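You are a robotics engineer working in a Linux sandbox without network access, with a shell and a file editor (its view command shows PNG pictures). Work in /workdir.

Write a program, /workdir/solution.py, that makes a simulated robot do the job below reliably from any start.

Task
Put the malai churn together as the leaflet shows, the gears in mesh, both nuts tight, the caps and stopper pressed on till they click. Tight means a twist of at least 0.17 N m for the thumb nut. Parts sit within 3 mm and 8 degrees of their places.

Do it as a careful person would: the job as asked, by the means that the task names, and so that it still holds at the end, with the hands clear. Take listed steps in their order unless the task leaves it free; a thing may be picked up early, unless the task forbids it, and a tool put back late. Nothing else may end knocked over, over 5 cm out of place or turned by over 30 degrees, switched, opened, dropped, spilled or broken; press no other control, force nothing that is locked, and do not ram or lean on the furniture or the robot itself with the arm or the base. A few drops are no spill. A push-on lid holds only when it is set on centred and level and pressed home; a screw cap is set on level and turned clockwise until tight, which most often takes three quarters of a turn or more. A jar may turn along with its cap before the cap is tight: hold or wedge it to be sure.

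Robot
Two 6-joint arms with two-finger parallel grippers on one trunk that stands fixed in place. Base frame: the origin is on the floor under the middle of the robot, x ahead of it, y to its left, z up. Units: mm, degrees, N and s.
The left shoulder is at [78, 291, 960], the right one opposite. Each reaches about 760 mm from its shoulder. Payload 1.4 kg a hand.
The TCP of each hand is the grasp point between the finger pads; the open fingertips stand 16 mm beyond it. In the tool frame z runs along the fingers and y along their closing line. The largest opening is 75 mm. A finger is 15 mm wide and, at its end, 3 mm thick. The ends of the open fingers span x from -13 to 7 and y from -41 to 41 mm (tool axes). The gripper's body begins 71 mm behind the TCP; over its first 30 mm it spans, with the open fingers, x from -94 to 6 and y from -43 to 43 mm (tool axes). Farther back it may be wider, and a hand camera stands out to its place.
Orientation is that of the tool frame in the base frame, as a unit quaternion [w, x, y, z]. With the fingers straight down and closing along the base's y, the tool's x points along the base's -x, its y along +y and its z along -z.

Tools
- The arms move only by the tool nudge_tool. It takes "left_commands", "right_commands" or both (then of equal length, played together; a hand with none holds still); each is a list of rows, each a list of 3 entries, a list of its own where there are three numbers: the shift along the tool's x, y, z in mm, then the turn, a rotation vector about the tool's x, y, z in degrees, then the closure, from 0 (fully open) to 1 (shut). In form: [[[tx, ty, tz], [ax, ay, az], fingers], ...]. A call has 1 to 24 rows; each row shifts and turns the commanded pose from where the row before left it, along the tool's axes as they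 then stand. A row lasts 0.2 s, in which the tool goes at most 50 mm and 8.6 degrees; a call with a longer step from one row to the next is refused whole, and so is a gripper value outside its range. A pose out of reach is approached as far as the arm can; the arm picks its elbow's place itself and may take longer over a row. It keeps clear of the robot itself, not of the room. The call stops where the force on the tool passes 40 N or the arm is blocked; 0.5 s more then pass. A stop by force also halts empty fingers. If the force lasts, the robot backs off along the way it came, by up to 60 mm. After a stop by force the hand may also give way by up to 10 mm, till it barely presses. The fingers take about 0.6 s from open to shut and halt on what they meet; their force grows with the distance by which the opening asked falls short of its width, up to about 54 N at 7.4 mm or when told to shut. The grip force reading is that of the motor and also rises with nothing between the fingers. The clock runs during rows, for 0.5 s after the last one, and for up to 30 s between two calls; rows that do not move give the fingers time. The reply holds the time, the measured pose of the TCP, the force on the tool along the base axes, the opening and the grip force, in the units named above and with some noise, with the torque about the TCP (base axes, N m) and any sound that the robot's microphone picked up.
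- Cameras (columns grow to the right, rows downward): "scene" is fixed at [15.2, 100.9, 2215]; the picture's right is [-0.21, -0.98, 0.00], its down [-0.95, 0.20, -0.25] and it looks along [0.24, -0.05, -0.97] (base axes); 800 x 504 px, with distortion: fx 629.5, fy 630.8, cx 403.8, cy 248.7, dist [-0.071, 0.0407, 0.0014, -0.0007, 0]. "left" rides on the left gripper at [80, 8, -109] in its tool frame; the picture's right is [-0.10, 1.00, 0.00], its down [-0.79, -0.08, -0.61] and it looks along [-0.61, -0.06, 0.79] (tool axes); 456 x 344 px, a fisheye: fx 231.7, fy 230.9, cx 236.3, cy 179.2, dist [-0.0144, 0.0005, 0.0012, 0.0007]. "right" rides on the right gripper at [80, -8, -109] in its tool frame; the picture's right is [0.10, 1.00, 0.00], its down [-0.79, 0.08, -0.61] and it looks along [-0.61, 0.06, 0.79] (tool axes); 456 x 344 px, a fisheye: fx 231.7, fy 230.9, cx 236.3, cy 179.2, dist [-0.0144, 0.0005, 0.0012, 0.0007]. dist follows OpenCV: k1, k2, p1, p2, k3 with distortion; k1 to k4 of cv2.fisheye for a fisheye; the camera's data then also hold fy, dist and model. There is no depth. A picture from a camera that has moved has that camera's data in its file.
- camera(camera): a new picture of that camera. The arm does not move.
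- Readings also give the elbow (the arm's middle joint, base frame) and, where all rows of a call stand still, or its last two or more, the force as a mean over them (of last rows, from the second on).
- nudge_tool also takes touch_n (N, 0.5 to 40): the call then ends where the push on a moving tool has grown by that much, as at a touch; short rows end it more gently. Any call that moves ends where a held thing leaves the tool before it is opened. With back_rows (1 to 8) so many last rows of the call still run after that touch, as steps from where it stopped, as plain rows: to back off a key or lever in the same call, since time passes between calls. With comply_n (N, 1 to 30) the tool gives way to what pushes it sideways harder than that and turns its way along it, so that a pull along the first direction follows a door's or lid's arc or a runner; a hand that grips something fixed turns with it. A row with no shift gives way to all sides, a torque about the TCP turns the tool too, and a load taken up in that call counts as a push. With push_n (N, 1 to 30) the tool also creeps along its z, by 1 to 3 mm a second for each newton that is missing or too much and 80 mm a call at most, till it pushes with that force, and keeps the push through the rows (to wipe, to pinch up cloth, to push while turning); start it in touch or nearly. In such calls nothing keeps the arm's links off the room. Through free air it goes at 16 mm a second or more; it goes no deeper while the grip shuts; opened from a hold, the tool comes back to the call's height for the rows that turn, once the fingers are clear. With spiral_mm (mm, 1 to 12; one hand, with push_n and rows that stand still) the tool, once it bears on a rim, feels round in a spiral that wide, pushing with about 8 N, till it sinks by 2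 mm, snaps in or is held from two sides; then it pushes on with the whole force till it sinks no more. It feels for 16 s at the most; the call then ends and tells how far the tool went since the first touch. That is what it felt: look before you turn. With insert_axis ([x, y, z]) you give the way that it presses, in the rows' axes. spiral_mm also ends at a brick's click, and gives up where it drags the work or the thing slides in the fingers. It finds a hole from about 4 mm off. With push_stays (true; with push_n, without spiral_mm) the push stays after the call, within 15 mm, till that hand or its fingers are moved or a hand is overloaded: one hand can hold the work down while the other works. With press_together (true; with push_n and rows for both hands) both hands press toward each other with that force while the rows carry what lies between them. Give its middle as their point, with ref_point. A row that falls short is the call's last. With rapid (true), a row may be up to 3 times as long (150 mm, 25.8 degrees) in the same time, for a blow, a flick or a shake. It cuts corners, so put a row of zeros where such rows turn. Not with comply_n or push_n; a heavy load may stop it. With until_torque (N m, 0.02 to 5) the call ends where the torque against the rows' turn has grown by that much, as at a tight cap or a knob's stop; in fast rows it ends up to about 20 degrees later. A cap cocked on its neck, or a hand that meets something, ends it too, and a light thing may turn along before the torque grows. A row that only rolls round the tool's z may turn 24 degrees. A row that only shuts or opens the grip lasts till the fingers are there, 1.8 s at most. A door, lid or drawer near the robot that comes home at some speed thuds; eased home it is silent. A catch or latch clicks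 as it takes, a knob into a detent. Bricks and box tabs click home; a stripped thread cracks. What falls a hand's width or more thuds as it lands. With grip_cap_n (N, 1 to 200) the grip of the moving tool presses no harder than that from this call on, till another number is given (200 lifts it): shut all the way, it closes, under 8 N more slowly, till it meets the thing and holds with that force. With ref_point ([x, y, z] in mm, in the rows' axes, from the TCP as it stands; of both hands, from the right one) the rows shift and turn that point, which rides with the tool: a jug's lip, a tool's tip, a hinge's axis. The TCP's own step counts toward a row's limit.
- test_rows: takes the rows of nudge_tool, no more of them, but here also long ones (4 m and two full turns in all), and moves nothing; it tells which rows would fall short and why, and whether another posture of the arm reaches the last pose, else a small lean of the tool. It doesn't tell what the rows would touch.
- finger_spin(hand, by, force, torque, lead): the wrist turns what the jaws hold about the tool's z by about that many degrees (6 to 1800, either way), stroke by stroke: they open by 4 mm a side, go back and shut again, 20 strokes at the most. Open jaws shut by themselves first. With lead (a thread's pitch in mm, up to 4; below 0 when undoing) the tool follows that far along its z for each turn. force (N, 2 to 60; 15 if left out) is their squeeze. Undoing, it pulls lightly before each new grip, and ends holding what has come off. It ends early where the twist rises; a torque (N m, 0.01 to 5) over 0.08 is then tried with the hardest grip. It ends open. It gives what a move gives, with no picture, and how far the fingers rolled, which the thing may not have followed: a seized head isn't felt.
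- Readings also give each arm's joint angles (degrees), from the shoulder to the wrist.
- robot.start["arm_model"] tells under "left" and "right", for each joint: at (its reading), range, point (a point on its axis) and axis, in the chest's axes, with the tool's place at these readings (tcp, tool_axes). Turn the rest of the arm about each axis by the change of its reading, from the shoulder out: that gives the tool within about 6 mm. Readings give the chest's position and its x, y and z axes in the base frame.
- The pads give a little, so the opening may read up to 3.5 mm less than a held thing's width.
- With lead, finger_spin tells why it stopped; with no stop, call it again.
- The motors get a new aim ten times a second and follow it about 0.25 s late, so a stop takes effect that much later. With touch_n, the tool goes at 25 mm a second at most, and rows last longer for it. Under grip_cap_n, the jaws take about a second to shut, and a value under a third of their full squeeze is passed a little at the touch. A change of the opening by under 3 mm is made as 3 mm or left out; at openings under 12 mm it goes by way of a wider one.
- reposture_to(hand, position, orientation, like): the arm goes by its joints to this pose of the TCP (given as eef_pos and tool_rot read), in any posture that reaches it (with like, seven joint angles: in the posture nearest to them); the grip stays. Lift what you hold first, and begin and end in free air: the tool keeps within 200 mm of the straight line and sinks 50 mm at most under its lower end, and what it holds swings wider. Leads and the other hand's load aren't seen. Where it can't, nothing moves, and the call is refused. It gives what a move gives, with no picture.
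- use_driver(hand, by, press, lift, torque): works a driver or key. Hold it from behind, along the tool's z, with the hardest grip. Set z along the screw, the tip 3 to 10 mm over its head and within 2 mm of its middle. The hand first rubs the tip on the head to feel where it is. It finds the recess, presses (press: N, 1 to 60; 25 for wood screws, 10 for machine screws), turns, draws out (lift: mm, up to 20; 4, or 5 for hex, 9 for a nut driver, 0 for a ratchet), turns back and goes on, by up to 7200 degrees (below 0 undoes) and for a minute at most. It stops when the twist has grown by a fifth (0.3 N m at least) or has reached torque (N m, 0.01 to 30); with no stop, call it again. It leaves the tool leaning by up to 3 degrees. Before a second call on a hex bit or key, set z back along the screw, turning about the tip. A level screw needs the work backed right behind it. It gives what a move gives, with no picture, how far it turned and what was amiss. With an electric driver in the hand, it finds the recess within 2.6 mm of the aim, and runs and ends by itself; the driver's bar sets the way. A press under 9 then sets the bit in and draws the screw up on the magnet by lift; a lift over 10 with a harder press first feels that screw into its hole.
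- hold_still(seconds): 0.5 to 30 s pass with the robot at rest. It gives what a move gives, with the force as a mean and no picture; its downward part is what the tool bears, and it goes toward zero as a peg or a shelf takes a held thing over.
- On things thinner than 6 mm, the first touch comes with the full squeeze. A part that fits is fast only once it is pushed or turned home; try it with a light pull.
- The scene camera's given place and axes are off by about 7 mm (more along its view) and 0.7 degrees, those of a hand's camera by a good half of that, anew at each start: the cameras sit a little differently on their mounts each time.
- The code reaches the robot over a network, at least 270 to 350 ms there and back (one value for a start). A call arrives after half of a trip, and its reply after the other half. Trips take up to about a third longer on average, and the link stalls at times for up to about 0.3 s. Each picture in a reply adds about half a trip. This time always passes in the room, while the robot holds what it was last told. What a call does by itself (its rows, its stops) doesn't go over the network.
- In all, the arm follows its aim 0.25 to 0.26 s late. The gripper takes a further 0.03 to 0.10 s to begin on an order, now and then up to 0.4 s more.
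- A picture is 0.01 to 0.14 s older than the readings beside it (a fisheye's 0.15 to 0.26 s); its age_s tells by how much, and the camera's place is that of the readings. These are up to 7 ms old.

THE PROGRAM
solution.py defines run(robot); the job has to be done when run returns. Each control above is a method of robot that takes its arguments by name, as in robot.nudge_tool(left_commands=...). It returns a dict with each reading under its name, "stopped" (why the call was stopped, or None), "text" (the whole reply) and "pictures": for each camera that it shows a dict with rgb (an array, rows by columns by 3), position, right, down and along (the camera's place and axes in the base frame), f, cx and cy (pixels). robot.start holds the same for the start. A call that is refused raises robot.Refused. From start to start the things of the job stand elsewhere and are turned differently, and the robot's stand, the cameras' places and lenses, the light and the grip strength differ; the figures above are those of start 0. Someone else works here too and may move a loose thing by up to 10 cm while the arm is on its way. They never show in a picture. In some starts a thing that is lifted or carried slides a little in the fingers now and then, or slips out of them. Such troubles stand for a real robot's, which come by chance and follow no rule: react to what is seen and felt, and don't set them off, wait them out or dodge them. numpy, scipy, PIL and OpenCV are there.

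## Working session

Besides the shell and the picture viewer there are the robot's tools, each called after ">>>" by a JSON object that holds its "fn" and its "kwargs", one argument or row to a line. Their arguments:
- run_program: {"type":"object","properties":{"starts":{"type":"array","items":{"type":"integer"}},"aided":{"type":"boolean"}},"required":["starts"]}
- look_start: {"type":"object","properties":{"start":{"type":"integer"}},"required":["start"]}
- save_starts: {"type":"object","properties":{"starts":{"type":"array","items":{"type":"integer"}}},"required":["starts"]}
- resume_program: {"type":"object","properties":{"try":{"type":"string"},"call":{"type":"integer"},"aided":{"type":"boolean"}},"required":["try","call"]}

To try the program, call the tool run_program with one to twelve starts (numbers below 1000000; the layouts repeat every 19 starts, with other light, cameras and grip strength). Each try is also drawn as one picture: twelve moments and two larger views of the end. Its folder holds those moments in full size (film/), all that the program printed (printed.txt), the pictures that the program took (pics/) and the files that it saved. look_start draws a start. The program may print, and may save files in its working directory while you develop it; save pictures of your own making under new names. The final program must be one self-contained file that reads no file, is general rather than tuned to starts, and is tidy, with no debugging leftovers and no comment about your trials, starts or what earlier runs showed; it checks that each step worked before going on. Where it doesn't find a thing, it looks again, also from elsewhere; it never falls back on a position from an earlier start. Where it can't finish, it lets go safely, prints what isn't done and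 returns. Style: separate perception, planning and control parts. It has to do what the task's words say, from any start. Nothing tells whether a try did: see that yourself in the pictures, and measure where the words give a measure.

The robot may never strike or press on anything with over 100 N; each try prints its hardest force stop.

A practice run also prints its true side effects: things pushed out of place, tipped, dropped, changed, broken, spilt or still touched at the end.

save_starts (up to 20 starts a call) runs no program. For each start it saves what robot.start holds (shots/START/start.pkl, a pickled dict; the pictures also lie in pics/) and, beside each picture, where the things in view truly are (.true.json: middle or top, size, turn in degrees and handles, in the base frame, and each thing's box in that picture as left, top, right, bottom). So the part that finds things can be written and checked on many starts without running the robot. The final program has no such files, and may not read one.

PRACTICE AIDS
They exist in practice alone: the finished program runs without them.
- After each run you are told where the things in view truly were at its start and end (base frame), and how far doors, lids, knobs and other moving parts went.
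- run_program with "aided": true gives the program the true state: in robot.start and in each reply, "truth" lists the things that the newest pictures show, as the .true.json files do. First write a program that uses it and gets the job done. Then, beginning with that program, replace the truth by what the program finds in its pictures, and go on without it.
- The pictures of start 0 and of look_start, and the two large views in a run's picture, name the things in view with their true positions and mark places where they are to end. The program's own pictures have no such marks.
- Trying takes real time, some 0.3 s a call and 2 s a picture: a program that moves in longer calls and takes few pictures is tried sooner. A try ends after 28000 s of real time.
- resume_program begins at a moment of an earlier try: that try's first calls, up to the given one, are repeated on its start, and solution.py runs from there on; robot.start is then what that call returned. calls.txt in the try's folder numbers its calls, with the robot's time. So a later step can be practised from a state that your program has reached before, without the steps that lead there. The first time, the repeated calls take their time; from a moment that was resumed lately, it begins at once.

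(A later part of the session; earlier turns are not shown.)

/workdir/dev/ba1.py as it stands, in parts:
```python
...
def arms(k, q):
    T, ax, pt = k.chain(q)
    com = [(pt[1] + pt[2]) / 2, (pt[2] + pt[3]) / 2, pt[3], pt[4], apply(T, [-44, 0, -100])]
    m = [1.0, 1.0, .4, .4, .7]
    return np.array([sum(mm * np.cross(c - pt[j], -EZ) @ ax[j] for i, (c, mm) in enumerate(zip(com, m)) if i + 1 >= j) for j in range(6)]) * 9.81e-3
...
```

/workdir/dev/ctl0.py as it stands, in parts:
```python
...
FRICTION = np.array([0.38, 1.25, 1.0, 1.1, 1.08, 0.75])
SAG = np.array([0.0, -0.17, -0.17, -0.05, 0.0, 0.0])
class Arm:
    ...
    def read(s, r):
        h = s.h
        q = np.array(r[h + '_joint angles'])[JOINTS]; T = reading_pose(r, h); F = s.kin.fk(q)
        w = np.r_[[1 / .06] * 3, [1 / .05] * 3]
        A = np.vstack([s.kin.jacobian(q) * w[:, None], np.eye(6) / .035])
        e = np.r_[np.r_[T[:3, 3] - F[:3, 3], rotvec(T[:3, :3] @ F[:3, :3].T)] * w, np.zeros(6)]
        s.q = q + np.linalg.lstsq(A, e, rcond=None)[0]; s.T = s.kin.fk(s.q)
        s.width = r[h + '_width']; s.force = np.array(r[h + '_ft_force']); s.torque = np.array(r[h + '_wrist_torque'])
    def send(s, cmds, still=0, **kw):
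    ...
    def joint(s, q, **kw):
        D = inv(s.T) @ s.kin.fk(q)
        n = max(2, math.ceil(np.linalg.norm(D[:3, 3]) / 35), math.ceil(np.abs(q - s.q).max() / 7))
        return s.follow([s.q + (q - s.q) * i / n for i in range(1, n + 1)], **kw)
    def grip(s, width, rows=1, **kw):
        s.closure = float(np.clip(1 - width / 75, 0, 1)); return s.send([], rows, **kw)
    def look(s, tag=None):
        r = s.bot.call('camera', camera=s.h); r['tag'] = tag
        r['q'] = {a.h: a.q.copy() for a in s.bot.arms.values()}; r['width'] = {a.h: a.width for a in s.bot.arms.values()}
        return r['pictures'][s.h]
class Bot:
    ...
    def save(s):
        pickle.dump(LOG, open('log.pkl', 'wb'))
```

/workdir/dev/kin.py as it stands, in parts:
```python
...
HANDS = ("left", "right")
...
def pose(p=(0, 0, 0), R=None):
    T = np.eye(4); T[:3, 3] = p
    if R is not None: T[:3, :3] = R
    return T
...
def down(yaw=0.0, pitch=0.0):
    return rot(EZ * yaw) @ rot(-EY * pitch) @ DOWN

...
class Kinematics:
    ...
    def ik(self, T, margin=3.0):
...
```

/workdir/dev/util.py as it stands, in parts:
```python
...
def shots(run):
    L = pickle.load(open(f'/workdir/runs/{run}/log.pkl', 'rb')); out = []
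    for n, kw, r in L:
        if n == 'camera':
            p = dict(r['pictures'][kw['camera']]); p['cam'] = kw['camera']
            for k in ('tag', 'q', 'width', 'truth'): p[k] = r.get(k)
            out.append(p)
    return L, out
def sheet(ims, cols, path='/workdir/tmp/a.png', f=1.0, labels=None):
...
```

```bash
cd /workdir; cat dev/edge.py dev/util.py
```

```text
from scipy import ndimage

def circle(r, x=0.0, y=0.0, n=48):
    a = np.arange(n) * 2 * np.pi / n
    return np.c_[x + r * np.cos(a), y + r * np.sin(a)]

def hexagon(flats):
    return circle(flats / math.sqrt(3), n=6)

def toothed(teeth, profile):
    """Outline that repeats profile, a list of (share of the pitch, radius)."""
    share, r = np.array(profile).T
    a = (np.arange(teeth)[:, None] + share) * 2 * np.pi / teeth
    return np.c_[(r * np.cos(a)).ravel(), (r * np.sin(a)).ravel()]

def eared(r, reach, half, rounded=False, n=24):
    """Outline of a disc with two opposite tabs along x."""
    a = np.linspace(1, -1, n + 1) * (math.asin(half / r) - np.pi / 2) + np.pi / 2
    end = np.linspace(-np.pi / 2, np.pi / 2, 13)
    tab = np.c_[reach - half + half * np.cos(end), half * np.sin(end)] if rounded else [[reach, -half], [reach, half]]
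    side = np.vstack([tab, np.c_[r * np.cos(a), r * np.sin(a)]])
    return np.vstack([side, -side])

def prism(z0, z1, outline, *holes, top=None):
    return z0, z1, [(outline, outline if top is None else top)] + [(h[::-1], h[::-1]) for h in holes]

class Solid:
    """A union of prisms: sample points on its edges, and a raster of its volume."""
    CELL = 0.25

    def __init__(self, prisms, spacing=1.2, raster=True):
        rows = []
        for k, (z0, z1, loops) in enumerate(prisms):
            for j, (low, high) in enumerate(loops):
                A, B = np.c_[low, np.full(len(low), z0)], np.c_[high, np.full(len(low), z1)]
                side = np.cross(np.roll(A, -1, 0) - A, B - A)
                side /= np.linalg.norm(side, axis=1)[:, None]
                flat = np.tile(EZ, (len(A), 1))
                for kind, (a, b, n1, n2) in enumerate(((A, np.roll(A, -1, 0), side, -flat), (B, np.roll(B, -1, 0), side, flat),
                                     (A, B, side, np.roll(side, 1, 0)))):
                    length = np.linalg.norm(b - a, axis=1)
                    count = np.maximum(1, np.round(length / spacing + 0.013)).astype(int)
                    i = np.repeat(np.arange(len(a)), count)
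                    t = (np.arange(len(i)) - (np.cumsum(count) - count)[i] + 0.5) / count[i]
                    rows.append(np.c_[a[i] + (b - a)[i] * t[:, None], ((b - a) / length[:, None])[i], n1[i], n2[i],
                                      (length / count)[i], np.full(len(i), k * 100 + j * 10 + kind)])
        rows = np.vstack(rows)
        self.points, self.tangents, self.n1, self.n2 = (rows[:, i:i + 3] for i in (0, 3, 6, 9))
        self.lengths, self.labels = rows[:, 12], rows[:, 13].astype(int)
        self.sharp = (self.n1 * self.n2).sum(1) < 0.8
        self.outward = self.n1 + self.n2
        self.outward /= np.linalg.norm(self.outward, axis=1)[:, None]
        self.low, self.high = self.points.min(0) - 1, self.points.max(0) + 1
        if not raster: return
        self.levels = np.unique([z for p in prisms for z in p[:2]])
        size = np.ceil((self.high - self.low)[:2] / self.CELL).astype(int) + 1
        self.volume = np.zeros((len(self.levels) + 1, size[1], size[0]), bool)
        for z0, z1, loops in prisms:
            mask = np.zeros(size[::-1], np.uint8)
            cv2.fillPoly(mask, [np.round(((a + b) / 2 - self.low[:2]) / self.CELL * 16).astype(np.int32) for a, b in loops], 1, shift=4)
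            self.volume[np.searchsorted(self.levels, z0) + 1:np.searchsorted(self.levels, z1) + 1] |= mask > 0
        probe = lambda a, b: self.contains(self.points + 0.5 * (a * self.n1 + b * self.n2))
        corner, beside, below = probe(1, 1), probe(1, -1), probe(-1, 1)
        standing = self.sharp & corner & ~beside & (self.labels % 10 < 2)
        self.exposed = standing | ~(corner | self.sharp & (beside | below))
        self.n2[standing] *= -1
        self.outward[standing] = (self.n1 + self.n2)[standing] / math.sqrt(2)
        self.concave = standing | self.sharp & (self.labels % 10 == 2) & (np.cross(self.n2, self.n1)[:, 2] < 0)

    def contains(self, P):
        ij = np.rint((P[..., :2] - self.low[:2]) / self.CELL).astype(int)
        return self.volume[np.searchsorted(self.levels, P[..., 2]), ij[..., 1].clip(0, self.volume.shape[1] - 1),
                           ij[..., 0].clip(0, self.volume.shape[2] - 1)]

    def hides(self, P, eye):
        """Which of the points have some of the solid between them and the eye."""
        d = eye - P
        d = np.where(np.abs(d) < 1e-9, 1e-9, d)
        a, b = (self.low - P) / d, (self.high - P) / d
        near, far = np.minimum(a, b).max(1).clip(0, 1), np.maximum(a, b).min(1).clip(0, 1)
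        hit = far > near
        if hit.any():
            steps = int(((far - near) * np.linalg.norm(d, axis=1))[hit].max() / 1.5) + 3
            t = near[hit, None] + (far - near)[hit, None] * np.linspace(0, 1, steps)
            hit[hit] = self.contains(P[hit, None] + t[..., None] * d[hit, None]).any(1)
        return hit

    def visible(self, eye):
        """Indices of the edge points seen from the eye, and which of them are occluding edges."""
        d = eye - self.points
        f1, f2 = (d * self.n1).sum(1) > 0, (d * self.n2).sum(1) > 0
        i = np.flatnonzero(((f1 != f2) & ~self.concave | self.sharp & f1 & f2) & self.exposed)
        i = i[~self.hides(self.points[i] + 0.5 * self.outward[i], eye)]
        return i, f1[i] != f2[i]

class View:
    """A picture with its lens and the pose of its camera."""

    def __init__(self, picture, T=None):
        self.rgb = picture["rgb"]
        self.f = np.array([picture["f"], picture["fy"]]); self.c = np.array([picture["cx"], picture["cy"]])
        self.dist = np.asarray(picture["dist"], float)
        self.fisheye = picture["model"] == "fisheye"
        axes = np.array([picture["right"], picture["down"], picture["along"]]).T
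        self.T = pose(picture["position"], Rotation.from_matrix(axes).as_matrix()) if T is None else T
        self.smooth = cv2.GaussianBlur(self.rgb.astype(np.float32), (0, 0), 0.6)
        self.valid = np.ones(self.rgb.shape[:2], np.uint8)
        v, u = np.indices(self.valid.shape)
        if self.fisheye: self.valid[np.hypot(u - self.c[0], v - self.c[1]) > 228] = 0
        self.valid[[0, 1, -2, -1]] = 0; self.valid[:, [0, 1, -2, -1]] = 0

    def pixels(self, X):
        r = np.maximum(np.hypot(X[..., 0], X[..., 1]), 1e-9)
        if self.fisheye:
            t = np.arctan2(r, X[..., 2])
            return X[..., :2] * (t * np.polyval(np.r_[self.dist[::-1], 1], t * t) / r)[..., None] * self.f + self.c
        k1, k2, p1, p2, k3 = self.dist
        x, y = X[..., 0] / X[..., 2], X[..., 1] / X[..., 2]
        s = x * x + y * y
        k = 1 + s * (k1 + s * (k2 + s * k3))
        return np.stack([x * k + 2 * p1 * x * y + p2 * (s + 2 * x * x), y * k + p1 * (s + 2 * y * y) + 2 * p2 * x * y], -1) * self.f + self.c

    def project(self, P):
        return self.pixels(apply(inv(self.T), P))

    def inside(self, uv):
        ij = np.rint(uv).astype(int)
        return self.valid[ij[..., 1].clip(0, self.valid.shape[0] - 1), ij[..., 0].clip(0, self.valid.shape[1] - 1)] > 0

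def sample(image, uv):
    flat = uv.reshape(len(uv), -1, 2).astype(np.float32)
    return cv2.remap(image, flat, None, cv2.INTER_LINEAR, borderMode=cv2.BORDER_REPLICATE).reshape(uv.shape[:-1] + image.shape[2:])

def outline(view, solid, T, others=()):
    """Visible edge points of a solid at pose T: indices, pixels, picture normals, pixels per mm, weights."""
    C = inv(view.T) @ T
    i, occluding = solid.visible(inv(C)[:3, 3])
    X = apply(C, solid.points[i])
    uv = view.pixels(X)
    keep = view.inside(uv) & (X[:, 2] > 10)
    for other, U in others:
        D = inv(U)
        keep[keep] = ~other.hides(apply(D @ T, solid.points[i[keep]] + 0.5 * solid.outward[i[keep]]), apply(D, view.T[:3, 3]))
    i, X, uv, occluding = i[keep], X[keep], uv[keep], occluding[keep]
    J = np.stack([(view.pixels(X + 0.01 * e) - uv) / 0.01 for e in np.eye(3)], -1)
    t = np.einsum("nij,nj->ni", J, solid.tangents[i] @ C[:3, :3].T)
    size = np.maximum(np.linalg.norm(t, axis=1), 1e-9)
    n = np.c_[t[:, 1], -t[:, 0]] / size[:, None]
    g = np.einsum("ni,nij->nj", n, J)
    flip = np.where((g * (solid.outward[i] @ C[:3, :3].T)).sum(1) < 0, -1.0, 1.0)[:, None]
    return i, uv, n * flip, g * flip, np.minimum(size * solid.lengths[i] / 2.5, 1.0), occluding

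def measure(view, solid, T, others=(), reach=3.0, tint=None):
    """Seeks the picture's edge beside each edge point; returns points, pixels per mm, offsets, weights."""
    i, uv, n, g, w, occluding = outline(view, solid, T, others)
    if len(i) == 0:
        return i, g, np.zeros(0), w, uv, n
    s = np.arange(-reach - 1, reach + 1.01, 0.5)
    grid = uv[:, None] + s[:, None] * n[:, None]
    along = n[:, None, ::-1] * [1, -1]
    profile = sum(sample(view.smooth if tint is None else tint, grid + k * along) for k in (-1, 0, 1)) / 3
    if tint is None:
        slope = np.linalg.norm(profile[:, 2:] - profile[:, :-2], axis=2)
    else:
        slope = np.maximum(profile[:, :-2] - profile[:, 2:], 0) * occluding[:, None]
    slope = slope * view.inside(grid[:, 1:-1])
    mid = slope[:, 1:-1]
    peak = (mid >= slope[:, :-2]) & (mid > slope[:, 2:])
    s = s[2:-2]
    k = np.argmax(peak * mid / (mid + 15) * np.exp(-0.5 * (s / (0.6 * reach)) ** 2), axis=1)
    r = np.arange(len(i))
    a, b, c = slope[r, k], slope[r, k + 1], slope[r, k + 2]
    d = s[k] + 0.25 * (a - c) / np.minimum(a - 2 * b + c, -1e-6)
    w = w * peak[r, k] * b * b / (b * b + 12 ** 2)
    return i, g, np.where(w > 0, d, 0), w, uv, n

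def nudged(T, x):
    """Pose T shifted by x[:3] and turned about its own origin by x[3:], both in the outer frame."""
    return pose(T[:3, 3] + x[:3], rot(x[3:]) @ T[:3, :3])

def lever(G, r):
    return np.c_[G, np.radians(np.cross(r, G))]
import pickle, numpy as np, cv2, sys, glob, json
np.set_printoptions(precision=2, suppress=True, linewidth=170)
def shots(run):
    L = pickle.load(open(f'/workdir/runs/{run}/log.pkl', 'rb')); out = []
    for n, kw, r in L:
        if n == 'camera':
            p = dict(r['pictures'][kw['camera']]); p['cam'] = kw['camera']
            for k in ('tag', 'q', 'width', 'truth'): p[k] = r.get(k)
            out.append(p)
    return L, out
def sheet(ims, cols, path='/workdir/tmp/a.png', f=1.0, labels=None):
    ims = [cv2.resize(np.ascontiguousarray(i), None, fx=f, fy=f, interpolation=cv2.INTER_CUBIC) for i in ims]
    h = max(i.shape[0] for i in ims); w = max(i.shape[1] for i in ims)
    rows = (len(ims) + cols - 1) // cols
    o = np.zeros((rows * h, cols * w, 3), np.uint8)
    for k, i in enumerate(ims):
        if labels is not None: cv2.putText(i, str(labels[k]), (4, 14), 0, .5, (255, 0, 255), 1)
        o[k // cols * h:k // cols * h + i.shape[0], k % cols * w:k % cols * w + i.shape[1]] = i
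    cv2.imwrite(path, o[..., ::-1])
def proj(p, P):
    R = np.array([p['right'], p['down'], p['along']]); X = (np.atleast_2d(P) - p['position']) @ R.T
    r = np.hypot(X[:, 0], X[:, 1]); th = np.arctan2(r, X[:, 2]); k = p['dist']
    d = th * (1 + k[0] * th**2 + k[1] * th**4 + k[2] * th**6 + k[3] * th**8) / r
    return np.c_[p['f'] * X[:, 0] * d + p['cx'], p['fy'] * X[:, 1] * d + p['cy']]
def crop(im, c, r):
    return cv2.getRectSubPix(np.ascontiguousarray(im), (2 * r, 2 * r), (float(round(c[0])) + .5, float(round(c[1])) + .5))
def overlay(view, items, f=3, box=None, others=()):
    im = cv2.resize(view.rgb, None, fx=f, fy=f, interpolation=cv2.INTER_CUBIC)
    for k, (s, T) in enumerate(items):
        uv = outline(view, s, T, [o for j, o in enumerate(items) if j != k] + list(others))[1]
        for u in uv: cv2.circle(im, tuple(np.round(((u + .5) * f - .5) * 8).astype(int)), 6, (255, 0, 255), -1, cv2.LINE_AA, 3)
    if box is not None:
        im = crop(im, np.array(box[:2]) * f, int(box[2] * f))
    return im
exec(open('/workdir/dev/kin.py').read()); exec(open('/workdir/dev/edge.py').read())
```

```bash
cd /workdir; cat dev/ba0.py dev/ba1.py dev/p3.py
```

```text
import sys; sys.path.insert(0,'/workdir/dev')
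from util import *
def potmodel(p, raster=True):
    return Solid([prism(0, p['floor'], circle(p['fr'], n=96)),
        prism(p['floor'], p['h'] - 3, circle(p['fr'], n=96), circle(p['rf'], n=96)),
        prism(p['h'] - 3, p['h'], eared(p['ro'], p['reach'], p['half'], n=44), circle(p['ri'], n=96)),
        prism(p['floor'], p['sz'], circle(p['so'], n=24), circle(p['si'], n=24))] +
        [prism(p['h'], p['top'], circle(p['str'], s * p['sx'], n=16)) for s in (1, -1)], 2.5, raster)
P0 = dict(fr=57, floor=7, ro=58.2, ri=54.4, rf=54.5, h=86.8, reach=84, half=11.1, sz=26.5, so=10.9, si=4.1, str=2.8, sx=73.4, top=104)
if __name__ == '__main__':
    L, S = shots('005_start4')
    tr = {t['name']: t for t in L[0][2]['truth']}
    pot = potmodel(P0); t = tr['churn pot']
    T = pose(t['centre'][:2] + [740], rot(EZ * t['yaw']))
    board = Solid([prism(0, 10, np.array([[125, 140], [-125, 140], [-125, -140], [125, -140.]]))], 5)
    t = tr['gear board']; B = pose(t['centre'][:2] + [740], rot(EZ * t['yaw']))
    sheet([overlay(View(S[i]), [(pot, T), (board, B)], 2) for i in (0, 9, 34, 44)], 2)
import sys; sys.path.insert(0,'/workdir/dev')
from ba0 import *
run = sys.argv[1]
L, S = shots(run); st = L[0][2]
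tr = {}
for n, kw, r in L:
    for t in r.get('truth') or []: tr.setdefault(t['name'], t)
K = {h: Kinematics(st['arm_model'][h], np.array([0, 0, 960.])) for h in HANDS}
board = Solid([prism(0, 10, np.array([[125, 140], [-125, 140], [-125, -140], [125, -140.]]))], 5)
objs = [pose(tr[n]['centre'][:2] + [740], rot(EZ * tr[n]['yaw'])) for n in ('gear board', 'paddle board', 'churn pot')]
mask = {h: cv2.erode((np.percentile([s['rgb'].max(2) for s in S if s['cam'] == h], 85, axis=0) > 100).astype(np.uint8), np.ones((7, 7))) for h in HANDS}
for m in mask.values(): m[285:] = 0
V = []
sl = []; play = {h: np.zeros(6) for h in HANDS}; last = {}
for n, kw, r in L:
    if 'left_joint angles' in r:
        for h in HANDS:
            q = np.array(r[h + '_joint angles'])[JOINTS]; play[h] = np.clip(play[h] + (q - last.get(h, q)) / 0.2, -1, 1); last[h] = q
    if 'qcmd' in r: qc = r['qcmd']
    if n == 'camera': sl.append(qc[kw['camera']] - r['q'][kw['camera']] if EXTRA[0] == 1 else play[kw['camera']] * np.array([0.38, 1.25, 1.0, 1.1, 1.08, 0.75]))
for s, e in zip(S, sl):
    v = View(s); v.slack = np.clip(e / np.array([0.38, 1.25, 1.0, 1.1, 1.08, 0.75]), -1, 1); v.h = s['cam']; v.q = s['q'][v.h]; v.valid &= mask[v.h]; v.T0 = v.T; v.tag = s['tag']
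    f = cv2.GaussianBlur(v.smooth, (0, 0), 0.8); v.wood = np.clip((f[..., 0] - f[..., 2]) / (f.sum(2) + 30), 0, 0.2) * 1000
    v.C = inv(K[v.h].fk(v.q)) @ v.T0; v.x = np.zeros(6); V.append(v)
C0 = {h: [v.C for v in V if v.h == h][0] for h in HANDS}
def arms(k, q):
    T, ax, pt = k.chain(q)
    com = [(pt[1] + pt[2]) / 2, (pt[2] + pt[3]) / 2, pt[3], pt[4], apply(T, [-44, 0, -100])]
    m = [1.0, 1.0, .4, .4, .7]
    return np.array([sum(mm * np.cross(c - pt[j], -EZ) @ ax[j] for i, (c, mm) in enumerate(zip(com, m)) if i + 1 >= j) for j in range(6)]) * 9.81e-3
NP = 24 + 6 + 6
EXTRA = [float(x) for x in sys.argv[2].split(',')] if len(sys.argv) > 2 else [0]*5
SIG = np.r_[[2] * 6, [0.01, .3, .3, 1, 1, 1], [3] * 3, [1] * 3, [3] * 3, [.4] * 3, [.3 * EXTRA[0] + 1e-6] * 6, np.array([3, 3, 3, 3, 3, .5]) * EXTRA[1] + 1e-6]
import copy; K2 = copy.deepcopy(K)
def campose(v, th):
    k = K[v.h]
    dq = th[:6] + th[6:12] * v.tau + th[24:30] * v.slack
    T = k.fk(v.q + dq)
    B = pose(k.points[0]); T = nudged(B, th[12:18]) @ inv(B) @ T
    return T @ nudged(C0[v.h], th[18:24])
for v in V: v.tau = arms(K[v.h], v.q)
th = {h: np.zeros(NP) for h in HANDS}; P = dict(P0); names = list(P)
def step(reach, usepot, free, shape, sig=(0.3, 0.1)):
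    global P
    pot = potmodel(P)
    dP = [(potmodel({**P, n: P[n] + 1e-3}, False).points - pot.points) / 1e-3 for n in names] if shape else None
    N = 2 * NP + 9 + len(names); H = np.zeros((N, N)); b = np.zeros(N); back = []; rs = []
    for v in V:
        M = campose(v, th[v.h]); v.T = nudged(M, v.x); e = th[v.h][30:]; v.f = np.array([231.7, 230.9]) + e[:2]; v.c = np.array([236.3, 179.2]) + e[2:4]; v.dist = np.array([-0.0144 + e[4] / 231, 0.0005, 0.0012, 0.0007])
        D = np.zeros((6, NP))
        for j in range(NP):
            M2 = campose(v, th[v.h] + 1e-3 * np.eye(NP)[j]); D[:, j] = np.r_[M2[:3, 3] - M[:3, 3], rotvec(M2[:3, :3] @ M[:3, :3].T)] * 1e3
        rows = []; ds = []; ws = []
        for o, T in enumerate(objs):
            if o == 2 and not usepot: continue
            so = pot if o == 2 else board
            i, g, d, w, uv, n = measure(v, so, T, [(pot, objs[2])] if o < 2 else [], reach if o < 2 else usepot, v.wood if o < 2 and reach > 3 else None)
            if len(i) == 0: continue
            if o < 2 and reach <= 3: w = w * (so.labels[i] % 10 == 1)
            G = g @ v.T[:3, :3].T; W = apply(T, so.points[i])
            A = np.zeros((len(i), N + 6)); Jc = -lever(G, W - v.T[:3, 3])
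            A[:, N:] = Jc; a0 = NP * (v.h == 'right'); A[:, a0:a0 + NP] = Jc @ D
            A[:, 2 * NP + 3 * o:2 * NP + 3 * o + 3] = lever(G, W - T[:3, 3])[:, [0, 1, 5]]
            e = (uv - v.c) / v.f; A[:, a0 + 30:a0 + 36] = np.c_[n * e, n, (n * e).sum(1) * (e * e).sum(1), np.ones(len(i)) * (o < 2)]
            if o < 2: d = d - th[v.h][35]
            if o == 2 and shape: A[:, 2 * NP + 9:N] = np.array([((G @ T[:3, :3]) * e[i]).sum(1) for e in dP]).T
            c = (reach if o < 2 else usepot) / 4
            rows.append(A); ds.append(d); ws.append(w / (1 + (d / c) ** 2) / max(c, .5) ** 2 / 4); rs.append(np.abs(d[w > .3]))
        if not rows: back.append(None); continue
        A, d, w = np.vstack(rows), np.concatenate(ds), np.concatenate(ws)
        Hv = (A.T * w) @ A; bv = (A.T * w) @ d; v.info = Hv[N:, N:].copy()
        pr = 1 / np.repeat(sig, 3) ** 2
        Hx = np.linalg.inv(Hv[N:, N:] + np.diag(pr)); bx = bv[N:] - pr * v.x
        H += Hv[:N, :N] - Hv[:N, N:] @ Hx @ Hv[N:, :N]; b += bv[:N] - Hv[:N, N:] @ Hx @ bx
        back.append((Hx, bx, Hv[N:, :N]))
    pr = 1 / np.r_[SIG, SIG, [.05] * 9, [1.] * len(names)] ** 2
    if free: pr[2 * NP:2 * NP + 9] = 1 / .3 ** 2
    x = np.linalg.solve(H + np.diag(pr), b - pr * np.r_[th['left'], th['right'], np.zeros(N - 2 * NP)])
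    th['left'] += x[:NP]; th['right'] += x[NP:2 * NP]
    for o in range(3):
        e = np.zeros(6); e[[0, 1, 5]] = x[2 * NP + 3 * o:2 * NP + 3 * o + 3]; objs[o] = nudged(objs[o], e)
    for j, n in enumerate(names): P[n] += x[2 * NP + 9 + j]
    for v, bk in zip(V, back):
        if bk: v.x = v.x + bk[0] @ (bk[1] - bk[2] @ x)
        v.T = nudged(campose(v, th[v.h]), v.x)
    print(reach, usepot, 'median |d|', np.median(np.concatenate(rs)).round(2), flush=True)
if __name__ == '__main__':
    for r in (25, 20, 12, 8, 5): step(r, 0, False, False, (2, .5))
    for r in (5, 4, 3, 3, 2, 2, 2, 2): step(min(r, 3), r, True, True, (2, .5))
    print({k: round(float(v), 2) for k, v in P.items()})
    for h in HANDS:
        print(h, th[h][:12], th[h][12:24], *[th[h][a:b] for (a, b), e in zip(((24,30),(30,36)), EXTRA) if e]); X = np.array([v.x for v in V if v.h == h and v.tag == 'pot']); print('resid sd', X.std(0))
    pickle.dump((th, objs, [v.T for v in V]), open(f'tmp/ba_{run}.pkl', 'wb'))
    pot = potmodel(P)
    sheet([overlay(V[i], [(pot, objs[2]), (board, objs[0]), (board, objs[1])], 3, box=(*V[i].project(objs[2][:3,3]+[0,0,70]), 110)) for i in (0, 9, 14,  34, 44, 64)], 3)
def azim(a, p): return math.degrees(math.atan2(p[1] - a.kin.points[0, 1], p[0] - a.kin.points[0, 0]))
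def run(robot):
    b = Bot(robot)
    tr = robot.start['truth']
    pot = np.array([t for t in tr if t['name'] == 'churn pot'][0]['centre'])
    rng = np.random.default_rng(0)
    try:
        for h in HANDS:
            a = b.arms[h]; a.joint(np.array([-15, 10, 85, 80, 90, 0.]))
        for h in HANDS:
            a = b.arms[h]; n = 0
            cam = np.array([80, 0, -109.])
            while n < 22:
                az = azim(a, pot)
                R = rot(rng.normal(0, 6, 3)) @ down(az + rng.uniform(-100, 100), rng.uniform(-8, 20))
                p = np.r_[pot[:2], 0] + R @ [-rng.uniform(0, 70), rng.uniform(-25, 25), 0]; p[2] = rng.uniform(885, 940)
                T = pose(p, R); q = a.kin.ik(T)
                if q is None or abs(q[5] - a.q[5]) > 70: continue
                a.joint(q); n += 1; a.look('pot')
                print(h, np.round(a.T[:3, 3] - p, 1), np.round(a.q - q, 2))
                if n % 4 == 0:
                    for k in range(2):
                        a.line(pose(a.T[:3, 3] + rng.normal(0, 3, 3), a.T[:3, :3])); a.look('pot')
            a.joint(np.array([-15, 10, 85, 80, 90, 0.]))
        for h in HANDS:
            a = b.arms[h]
            for t in tr:
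                c = np.array(t['centre'])
                if (c[1] > pot[1]) != (h == 'left') or 'pot' in t['name'] or 'board' in t['name']: continue
                for pitch, dx in ((0, 60), (25, 45)):
                    R = down(azim(a, c), pitch)
                    p = c - rot(EZ * azim(a, c)) @ [-dx, 0, 0]; p[2] = 822 if h == 'right' else 905
                    q = a.kin.ik(pose(p, R))
                    if q is None: continue
                    a.line(pose(p, R)); a.look(t['name'])
    finally:
        b.save()
```

```bash
cd /workdir; python3 - <<'E'
s=open('dev/ba1.py').read()
line="EXTRA = [float(x) for x in sys.argv[2].split(',')] if len(sys.argv) > 2 else [0]*5\n"
s=s.replace(line,'').replace("run = sys.argv[1]\n","run = sys.argv[1]\n"+line)
open('dev/ba1.py','w').write(s)
E
(time python3 dev/ba1.py 005_start4 1,1 | tail -6) 2>&1 > tmp/o1 & (python3 dev/ba1.py 005_start15 2,1 | tail -6 > tmp/o2) ; wait; cat tmp/o1 tmp/o2
```

```text
real	0m36.791s
user	0m36.339s
sys	0m0.227s
2 2 median |d| 0.25
{'fr': 55.73, 'floor': 3.31, 'ro': 58.05, 'ri': 54.34, 'rf': 53.85, 'h': 88.1, 'reach': 83.61, 'half': 10.8, 'sz': 26.41, 'so': 10.83, 'si': 4.17, 'str': 2.52, 'sx': 73.13, 'top': 106.85}
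left [-0.53  0.23  0.01 -1.46 -1.86 -1.38  0.    0.06  0.03  0.22 -0.05 -0.  ] [-4.63  0.46  0.5   0.05 -1.06  0.13 -9.16  0.76  4.47 -0.45 -0.02  0.  ] [-0.18 -0.08 -0.02 -0.04 -0.15  0.04] [-0.07 -0.83  0.69  1.    0.31 -0.08]
resid sd [0.55 0.35 0.34 0.09 0.12 0.09]
right [-0.14 -0.44  0.42 -1.99 -1.36 -0.17  0.    0.06  0.01  0.19  0.27  0.  ] [-7.39 -1.49 -0.08  0.01 -0.93 -0.04  2.74  3.74  0.5  -0.26 -0.05 -0.16] [-0.2  -0.08 -0.11 -0.02 -0.13  0.01] [-1.32 -2.7  -0.24  0.45  0.85 -0.12]
resid sd [0.46 0.63 0.61 0.12 0.12 0.11]
2 2 median |d| 0.25
{'fr': 56.2, 'floor': 4.92, 'ro': 57.75, 'ri': 53.99, 'rf': 53.42, 'h': 88.73, 'reach': 83.12, 'half': 10.92, 'sz': 27.28, 'so': 10.8, 'si': 4.13, 'str': 2.52, 'sx': 72.77, 'top': 107.06}
left [-0.16  0.61 -0.11 -0.25 -0.6  -1.88  0.    0.07  0.    0.22  0.22 -0.  ] [-1.25 -0.52  2.88  0.04 -1.33  0.04 -2.43  2.28 -3.02  0.39  0.17 -0.02] [-0.16 -0.09 -0.01  0.01 -0.15  0.07] [-0.71 -2.08  0.78  0.9   0.65 -0.02]
resid sd [0.56 0.39 0.33 0.07 0.08 0.13]
right [-0.13  0.1   0.3  -0.55 -0.05 -2.51  0.    0.06  0.03  0.27  0.3  -0.  ] [-0.58  2.71  1.62 -0.02 -1.05 -0.03 -0.96  1.96 -3.79 -0.41  0.25 -0.17] [-0.18 -0.07 -0.02  0.05 -0.12  0.04] [-0.96 -2.32  0.85  0.2   0.86  0.02]
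resid sd [0.5  0.51 0.48 0.1  0.13 0.1 ]
```

View /workdir/start0/pics/000_scene.png

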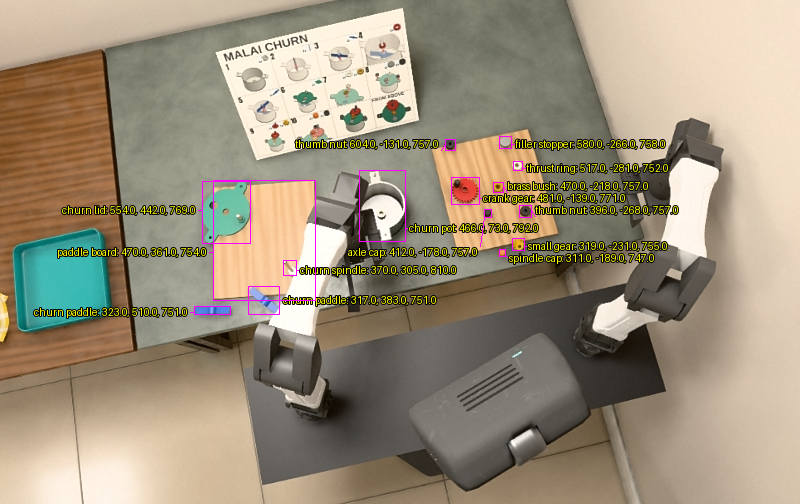

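```bash
cd /workdir; ls tmp pics | head -60; python3 - <<'E'
import sys; sys.path.insert(0,'dev')
from util import *
for r in ('004_start4','004_start12','005_start4'):
    L,S=shots(r); print(r,len(S),[ (i,s['cam'][0],s['tag']) for i,s in enumerate(S) if s['tag']!='pot'])
E
cat shots/0/pics/*scene*.true.json | head -c 1500
```

```text
pics:

tmp:
a.png
b.png
ba_005_start15.pkl
ba_005_start23.pkl
ba_005_start4.pkl
c.png
m0.png
m1.png
m2.png
m3.png
o1
o2
004_start4 0 []
004_start12 0 []
005_start4 89 [(64, 'l', 'churn spindle'), (65, 'l', 'churn spindle'), (66, 'l', 'churn paddle'), (67, 'l', 'churn paddle'), (68, 'l', 'churn paddle'), (69, 'l', 'churn paddle'), (70, 'l', 'paddle spacer'), (71, 'l', 'churn lid'), (72, 'r', 'brass bush'), (73, 'r', 'brass bush'), (74, 'r', 'small gear'), (75, 'r', 'small gear'), (76, 'r', 'thrust ring'), (77, 'r', 'thrust ring'), (78, 'r', 'crank gear'), (79, 'r', 'axle cap'), (80, 'r', 'axle cap'), (81, 'r', 'spindle cap'), (82, 'r', 'spindle cap'), (83, 'r', 'filler stopper'), (84, 'r', 'filler stopper'), (85, 'r', 'thumb nut'), (86, 'r', 'thumb nut'), (87, 'r', 'thumb nut'), (88, 'r', 'thumb nut')]
{"time_s": 0.0, "things": [{"name": "churn pot", "centre": [466.0, 73.0, 792.0], "size": [170.0, 114.0, 104.0], "yaw": 178.0, "tilt": 0, "foot_top_z": [740.0, 844.0], "box": [359, 170, 405, 241]}, {"name": "churn spindle", "centre": [370.0, 305.0, 810.0], "size": [18.0, 18.0, 120.0], "yaw": -98.0, "tilt": 0, "foot_top_z": [750.0, 870.0], "box": [283, 260, 296, 275]}, {"name": "churn paddle", "centre": [317.0, 383.0, 751.0], "size": [90.0, 22.0, 18.0], "yaw": -140.0, "tilt": 90, "foot_top_z": [731.0, 770.0], "box": [248, 286, 279, 314]}, {"name": "churn paddle", "centre": [323.0, 510.0, 751.0], "size": [90.0, 22.0, 18.0], "yaw": -102.0, "tilt":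 90, "foot_top_z": [731.0, 770.0], "box": [194, 306, 230, 314]}, {"name": "paddle spacer", "centre": [464.0, 241.0, 754.0], "size": [20.0, 20.0, 8.0], "yaw": 150.0, "tilt": 0, "foot_top_z": [750.0, 758.0]}, {"name": "churn lid", "centre": [554.0, 442.0, 769.0], "size": [172.0, 118.0, 37.0], "yaw": 140.0, "tilt": 0, "foot_top_z": [750.0, 787.0], "box": [202, 181, 250, 243]}, {"name": "brass bush", "centre": [470.0, -218.0, 757.0], "size": [24.0, 24.0, 14.0], "yaw": -141.0, "tilt": 0, "foot_top_z": [750.0, 764.0], "box": [493, 182, 503, 192]}, {"name": "small gear", "centre": [319.0, -231.0, 755.0], "size": [27.0, 28.0, 18.0], "yaw": 2.0, "tilt": 39, "foot_top_z": [740.0, 771.0], "box": [512, 238, 524, 250]}, {"name": "thrust ring", "centre": [517.0, -281.0, 752.0], "size": [23.0, 23.0, 4.0], "yaw": -73.0, "tilt": 0, "foot_top_z": [750.0, 
```

```bash
cd /workdir; python3 - <<'E'
import sys; sys.path.insert(0,'dev')
from util import *
L,S=shots('005_start4')
sheet([S[i]['rgb'] for i in (64,67,71,74,78,85)],3,f=1.2)
import os
for r in sorted(glob.glob('runs/*')): print(r, len(glob.glob(r+'/pics/*.png')))
E
```

```text
runs/002_start12 3
runs/003_start4 8
runs/004_start12 3
runs/004_start16 3
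runs/004_start23 3
runs/004_start4 3
runs/005_start15 93
runs/005_start23 92
runs/005_start4 92
```

View /workdir/tmp/a.png

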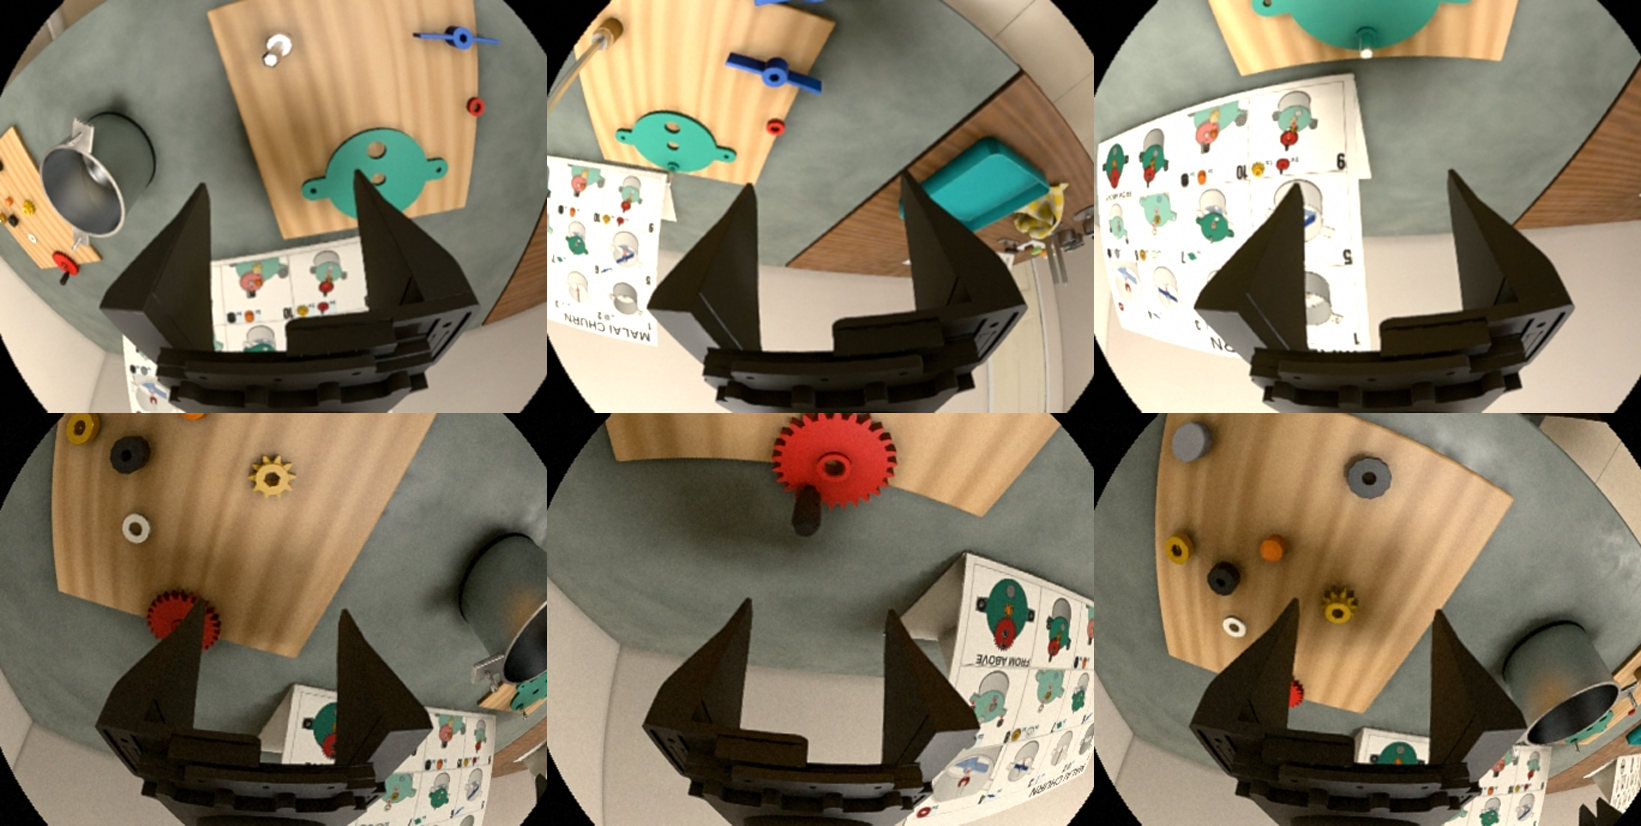

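```bash
cd /workdir; cat > dev/p4.py <<'E'
def azim(a, p): return math.degrees(math.atan2(p[1] - a.kin.points[0, 1], p[0] - a.kin.points[0, 0]))
def run(robot):
    b = Bot(robot)
    tr = {t['name']: t for t in robot.start['truth']}
    try:
        for h in HANDS:
            a = b.arms[h]; a.joint(np.array([0, 10, 85, 80, 90, 0.]))
        for h in HANDS:
            a = b.arms[h]
            c = np.array(tr['gear board' if h == 'right' else 'paddle board']['centre'])
            a.line(pose([min(c[0], 430), c[1], 900 if h == 'left' else 850], down(azim(a, c), 0)))
            for w in (75, 60, 45, 30, 20, 10, 0, 20, 45, 75):
                a.grip(w, 3); a.look(('width', w))
        a = b.arms['right']
        for j in range(6):
            amp = FRICTION[j] + 0.8
            c0 = a.q + SAG
            a.send([c0], 1)
            for t in np.r_[1, np.linspace(1, -1, 11)[1:], np.linspace(-1, 1, 11)[1:], 0]:
                a.send([c0 + np.eye(6)[j] * amp * t], 2); a.look(('sweep', j))
        a.joint(np.array([0, 10, 85, 80, 90, 0.]))
        a = b.arms['left']; a.joint(np.array([0, 10, 85, 80, 90, 0.]))
        lf = [t for n, t in tr.items() if 'leaf' in n]
        if lf:
            c = np.array(lf[0]['centre'])
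            for d, dy, dz in ((130, 0, 130), (110, 60, 100), (110, -60, 100)):
                T = pose(c + [-d, dy, dz], down(-15, 50)); q = a.kin.ik(T)
                if q is not None: a.line(T); a.look('leaf')
    finally:
        b.save()
E
cat dev/kin.py dev/ctl0.py dev/p4.py > solution.py; python3 - <<'E'
import json,glob
for n in (4,12,16):
    f=glob.glob(f'/workdir/shots/{n}/pics/*scene*.true.json')[0]
    print([ (t['name'],t['centre']) for t in json.load(open(f))['things'] if 'board' in t['name'] or 'leaf' in t['name'] or 'pot' in t['name']])
E
```

```text
[('churn pot', [396.0, 43.0, 792.0]), ('gear board', [422.0, -244.0, 745.0])]
[('churn pot', [363.0, 14.0, 792.0]), ('gear board', [366.0, -303.0, 745.0])]
[('churn pot', [474.0, 25.0, 792.0]), ('gear board', [469.0, -295.0, 745.0])]
```

>>> {"fn": "run_program", "kwargs": {
  "starts": [4,12],
  "aided": true
}}

```text
start 4: the program crashed; ended at 4 s after 2 calls; force stops 0; side effects: none; picture: runs/006_start4/film.png
truly, at the start (base frame, mm): churn pot middle [396.0, 43.0, 792.0], turned -43.0 degrees; churn spindle middle [337.0, 266.0, 810.0], turned -90.0 degrees; churn paddle middle [262.0, 431.0, 751.0], turned 116.0 degrees; churn paddle middle [347.0, 431.0, 759.0], turned 88.0 degrees; paddle spacer middle [422.0, 455.0, 754.0], turned 98.0 degrees; churn lid middle [494.0, 337.0, 769.0], turned -90.0 degrees; brass bush middle [405.0, -334.0, 757.0], turned 164.0 degrees; small gear middle [410.0, -198.0, 759.0], turned 94.0 degrees; thrust ring middle [474.0, -279.0, 752.0], turned 29.0 degrees; crank gear middle [549.0, -227.0, 771.0], turned -113.0 degrees; axle cap middle [263.0, -317.0, 747.0], turned -82.0 degrees; spindle cap middle [382.0, -257.0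, 757.0], turned -89.0 degrees; filler stopper middle [322.0, -334.0, 758.0], turned -152.0 degrees; thumb nut middle [313.0, -215.0, 757.0], turned 119.0 degrees; thumb nut middle [419.0, -291.0, 757.0], turned -160.0 degrees; gear board middle [422.0, -244.0, 745.0], turned -89.0 degrees
truly, at the end (base frame, mm): churn pot middle [396.0, 43.0, 792.0], turned -43.0 degrees; churn spindle middle [337.0, 266.0, 810.0], turned -90.0 degrees; churn paddle middle [262.0, 431.0, 751.0], turned 116.0 degrees; churn paddle middle [347.0, 431.0, 759.0], turned 88.0 degrees; paddle spacer middle [422.0, 455.0, 754.0], turned 98.0 degrees; churn lid middle [494.0, 337.0, 769.0], turned -90.0 degrees; brass bush middle [405.0, -334.0, 757.0], turned 164.0 degrees; small gear middle [410.0, -198.0, 759.0], turned 94.0 degrees; thrust ring middle [474.0, -279.0, 752.0], turned 29.0 degrees; crank gear middle [549.0, -227.0, 771.0], turned -113.0 degrees; axle cap middle [263.0, -317.0, 747.0], turned -82.0 degrees; spindle cap middle [382.0, -257.0, 757.0], turned -89.0 degrees; filler stopper middle [322.0, -334.0, 758.0], turned -152.0 degrees; thumb nut middle [313.0, -215.0, 757.0], turned 119.0 degrees; thumb nut middle [419.0, -291.0, 757.0], turned -160.0 degrees; paddle board middle [426.0, 337.0, 754.0], turned -90.0 degrees
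Traceback (most recent call last):
  File "solution.py", line 156, in run
    c = np.array(tr['gear board' if h == 'right' else 'paddle board']['centre'])
                 ~~^^^^^^^^^^^^^^^^^^^^^^^^^^^^^^^^^^^^^^^^^^^^^^^^^^
KeyError: 'paddle board'

start 12: the program crashed; ended at 3 s after 2 calls; force stops 0; side effects: none; picture: runs/006_start12/film.png
truly, at the start (base frame, mm): churn pot middle [363.0, 14.0, 792.0], turned -145.0 degrees; churn spindle middle [249.0, 200.0, 810.0], turned -92.0 degrees; churn paddle middle [211.0, 266.0, 759.0], turned -144.0 degrees; churn paddle middle [302.0, 308.0, 759.0], turned -92.0 degrees; paddle spacer middle [269.0, 415.0, 744.0], turned 89.0 degrees; churn lid middle [493.0, 318.0, 767.0], turned -134.0 degrees; brass bush middle [397.0, -363.0, 757.0], turned -119.0 degrees; small gear middle [455.0, -311.0, 759.0], turned 29.0 degrees; thrust ring middle [213.0, -369.0, 742.0], turned -158.0 degrees; crank gear middle [490.0, -229.0, 771.0], turned 30.0 degrees; axle cap middle [399.0, -307.0, 757.0], turned 101.0 degrees; spindle cap middle [235.0, -281.0, 757.0], turned 116.0 degrees; filler stopper middle [344.0, -286.0, 758.0], turned 66.0 degrees; thumb nut middle [278.0, -312.0, 757.0], turned 175.0 degrees; thumb nut middle [493.0, -369.0, 757.0], turned -46.0 degrees; gear board middle [366.0, -303.0, 745.0], turned -91.0 degrees
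truly, at the end (base frame, mm): churn pot middle [363.0, 14.0, 792.0], turned -145.0 degrees; churn spindle middle [249.0, 200.0, 810.0], turned -92.0 degrees; churn paddle middle [211.0, 266.0, 759.0], turned -144.0 degrees; churn paddle middle [302.0, 308.0, 759.0], turned -92.0 degrees; paddle spacer middle [269.0, 415.0, 744.0], turned 89.0 degrees; churn lid middle [493.0, 318.0, 767.0], turned -134.0 degrees; brass bush middle [397.0, -363.0, 757.0], turned -119.0 degrees; small gear middle [455.0, -311.0, 759.0], turned 29.0 degrees; thrust ring middle [213.0, -369.0, 742.0], turned -158.0 degrees; crank gear middle [490.0, -229.0, 771.0], turned 30.0 degrees; axle cap middle [399.0, -307.0, 757.0], turned 101.0 degrees; spindle cap middle [235.0, -281.0, 757.0], turned 116.0 degrees; filler stopper middle [344.0, -286.0, 758.0], turned 66.0 degrees; thumb nut middle [278.0, -312.0, 757.0], turned 175.0 degrees; thumb nut middle [493.0, -369.0, 757.0], turned -46.0 degrees; gear board middle [366.0, -303.0, 745.0], turned -91.0 degrees
Traceback (most recent call last):
  File "solution.py", line 156, in run
    c = np.array(tr['gear board' if h == 'right' else 'paddle board']['centre'])
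                 ~~^^^^^^^^^^^^^^^^^^^^^^^^^^^^^^^^^^^^^^^^^^^^^^^^^^
KeyError: 'paddle board'
```

```bash
cd /workdir; python3 - <<'E'
s=open('dev/p4.py').read()
s=s.replace("c = np.array(tr['gear board' if h == 'right' else 'paddle board']['centre'])","c = np.array(tr['gear board']['centre']) if h == 'right' else np.array(tr['churn spindle']['centre']) + [80, 70, 0]")
s=s.replace("lf = [t for n, t in tr.items() if 'leaf' in n]","lf = [dict(centre=[720, 120, 873.])]")
s=s.replace("((130, 0, 130), (110, 60, 100), (110, -60, 100))","((150, 0, 90), (130, 80, 70), (130, -60, 70), (130, -120, 70))")
open('dev/p4.py','w').write(s)
E
grep -ho '"name": "[^"]*"' shots/*/pics/*.true.json | sort | uniq -c; cat dev/kin.py dev/ctl0.py dev/p4.py > solution.py
```

```text
     57 "name": "axle cap"
     57 "name": "brass bush"
     57 "name": "churn lid"
    114 "name": "churn paddle"
     57 "name": "churn pot"
     57 "name": "churn spindle"
     57 "name": "crank gear"
     57 "name": "filler stopper"
     48 "name": "gear board"
      9 "name": "paddle board"
     57 "name": "paddle spacer"
     57 "name": "small gear"
     57 "name": "spindle cap"
     57 "name": "thrust ring"
    114 "name": "thumb nut"
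```

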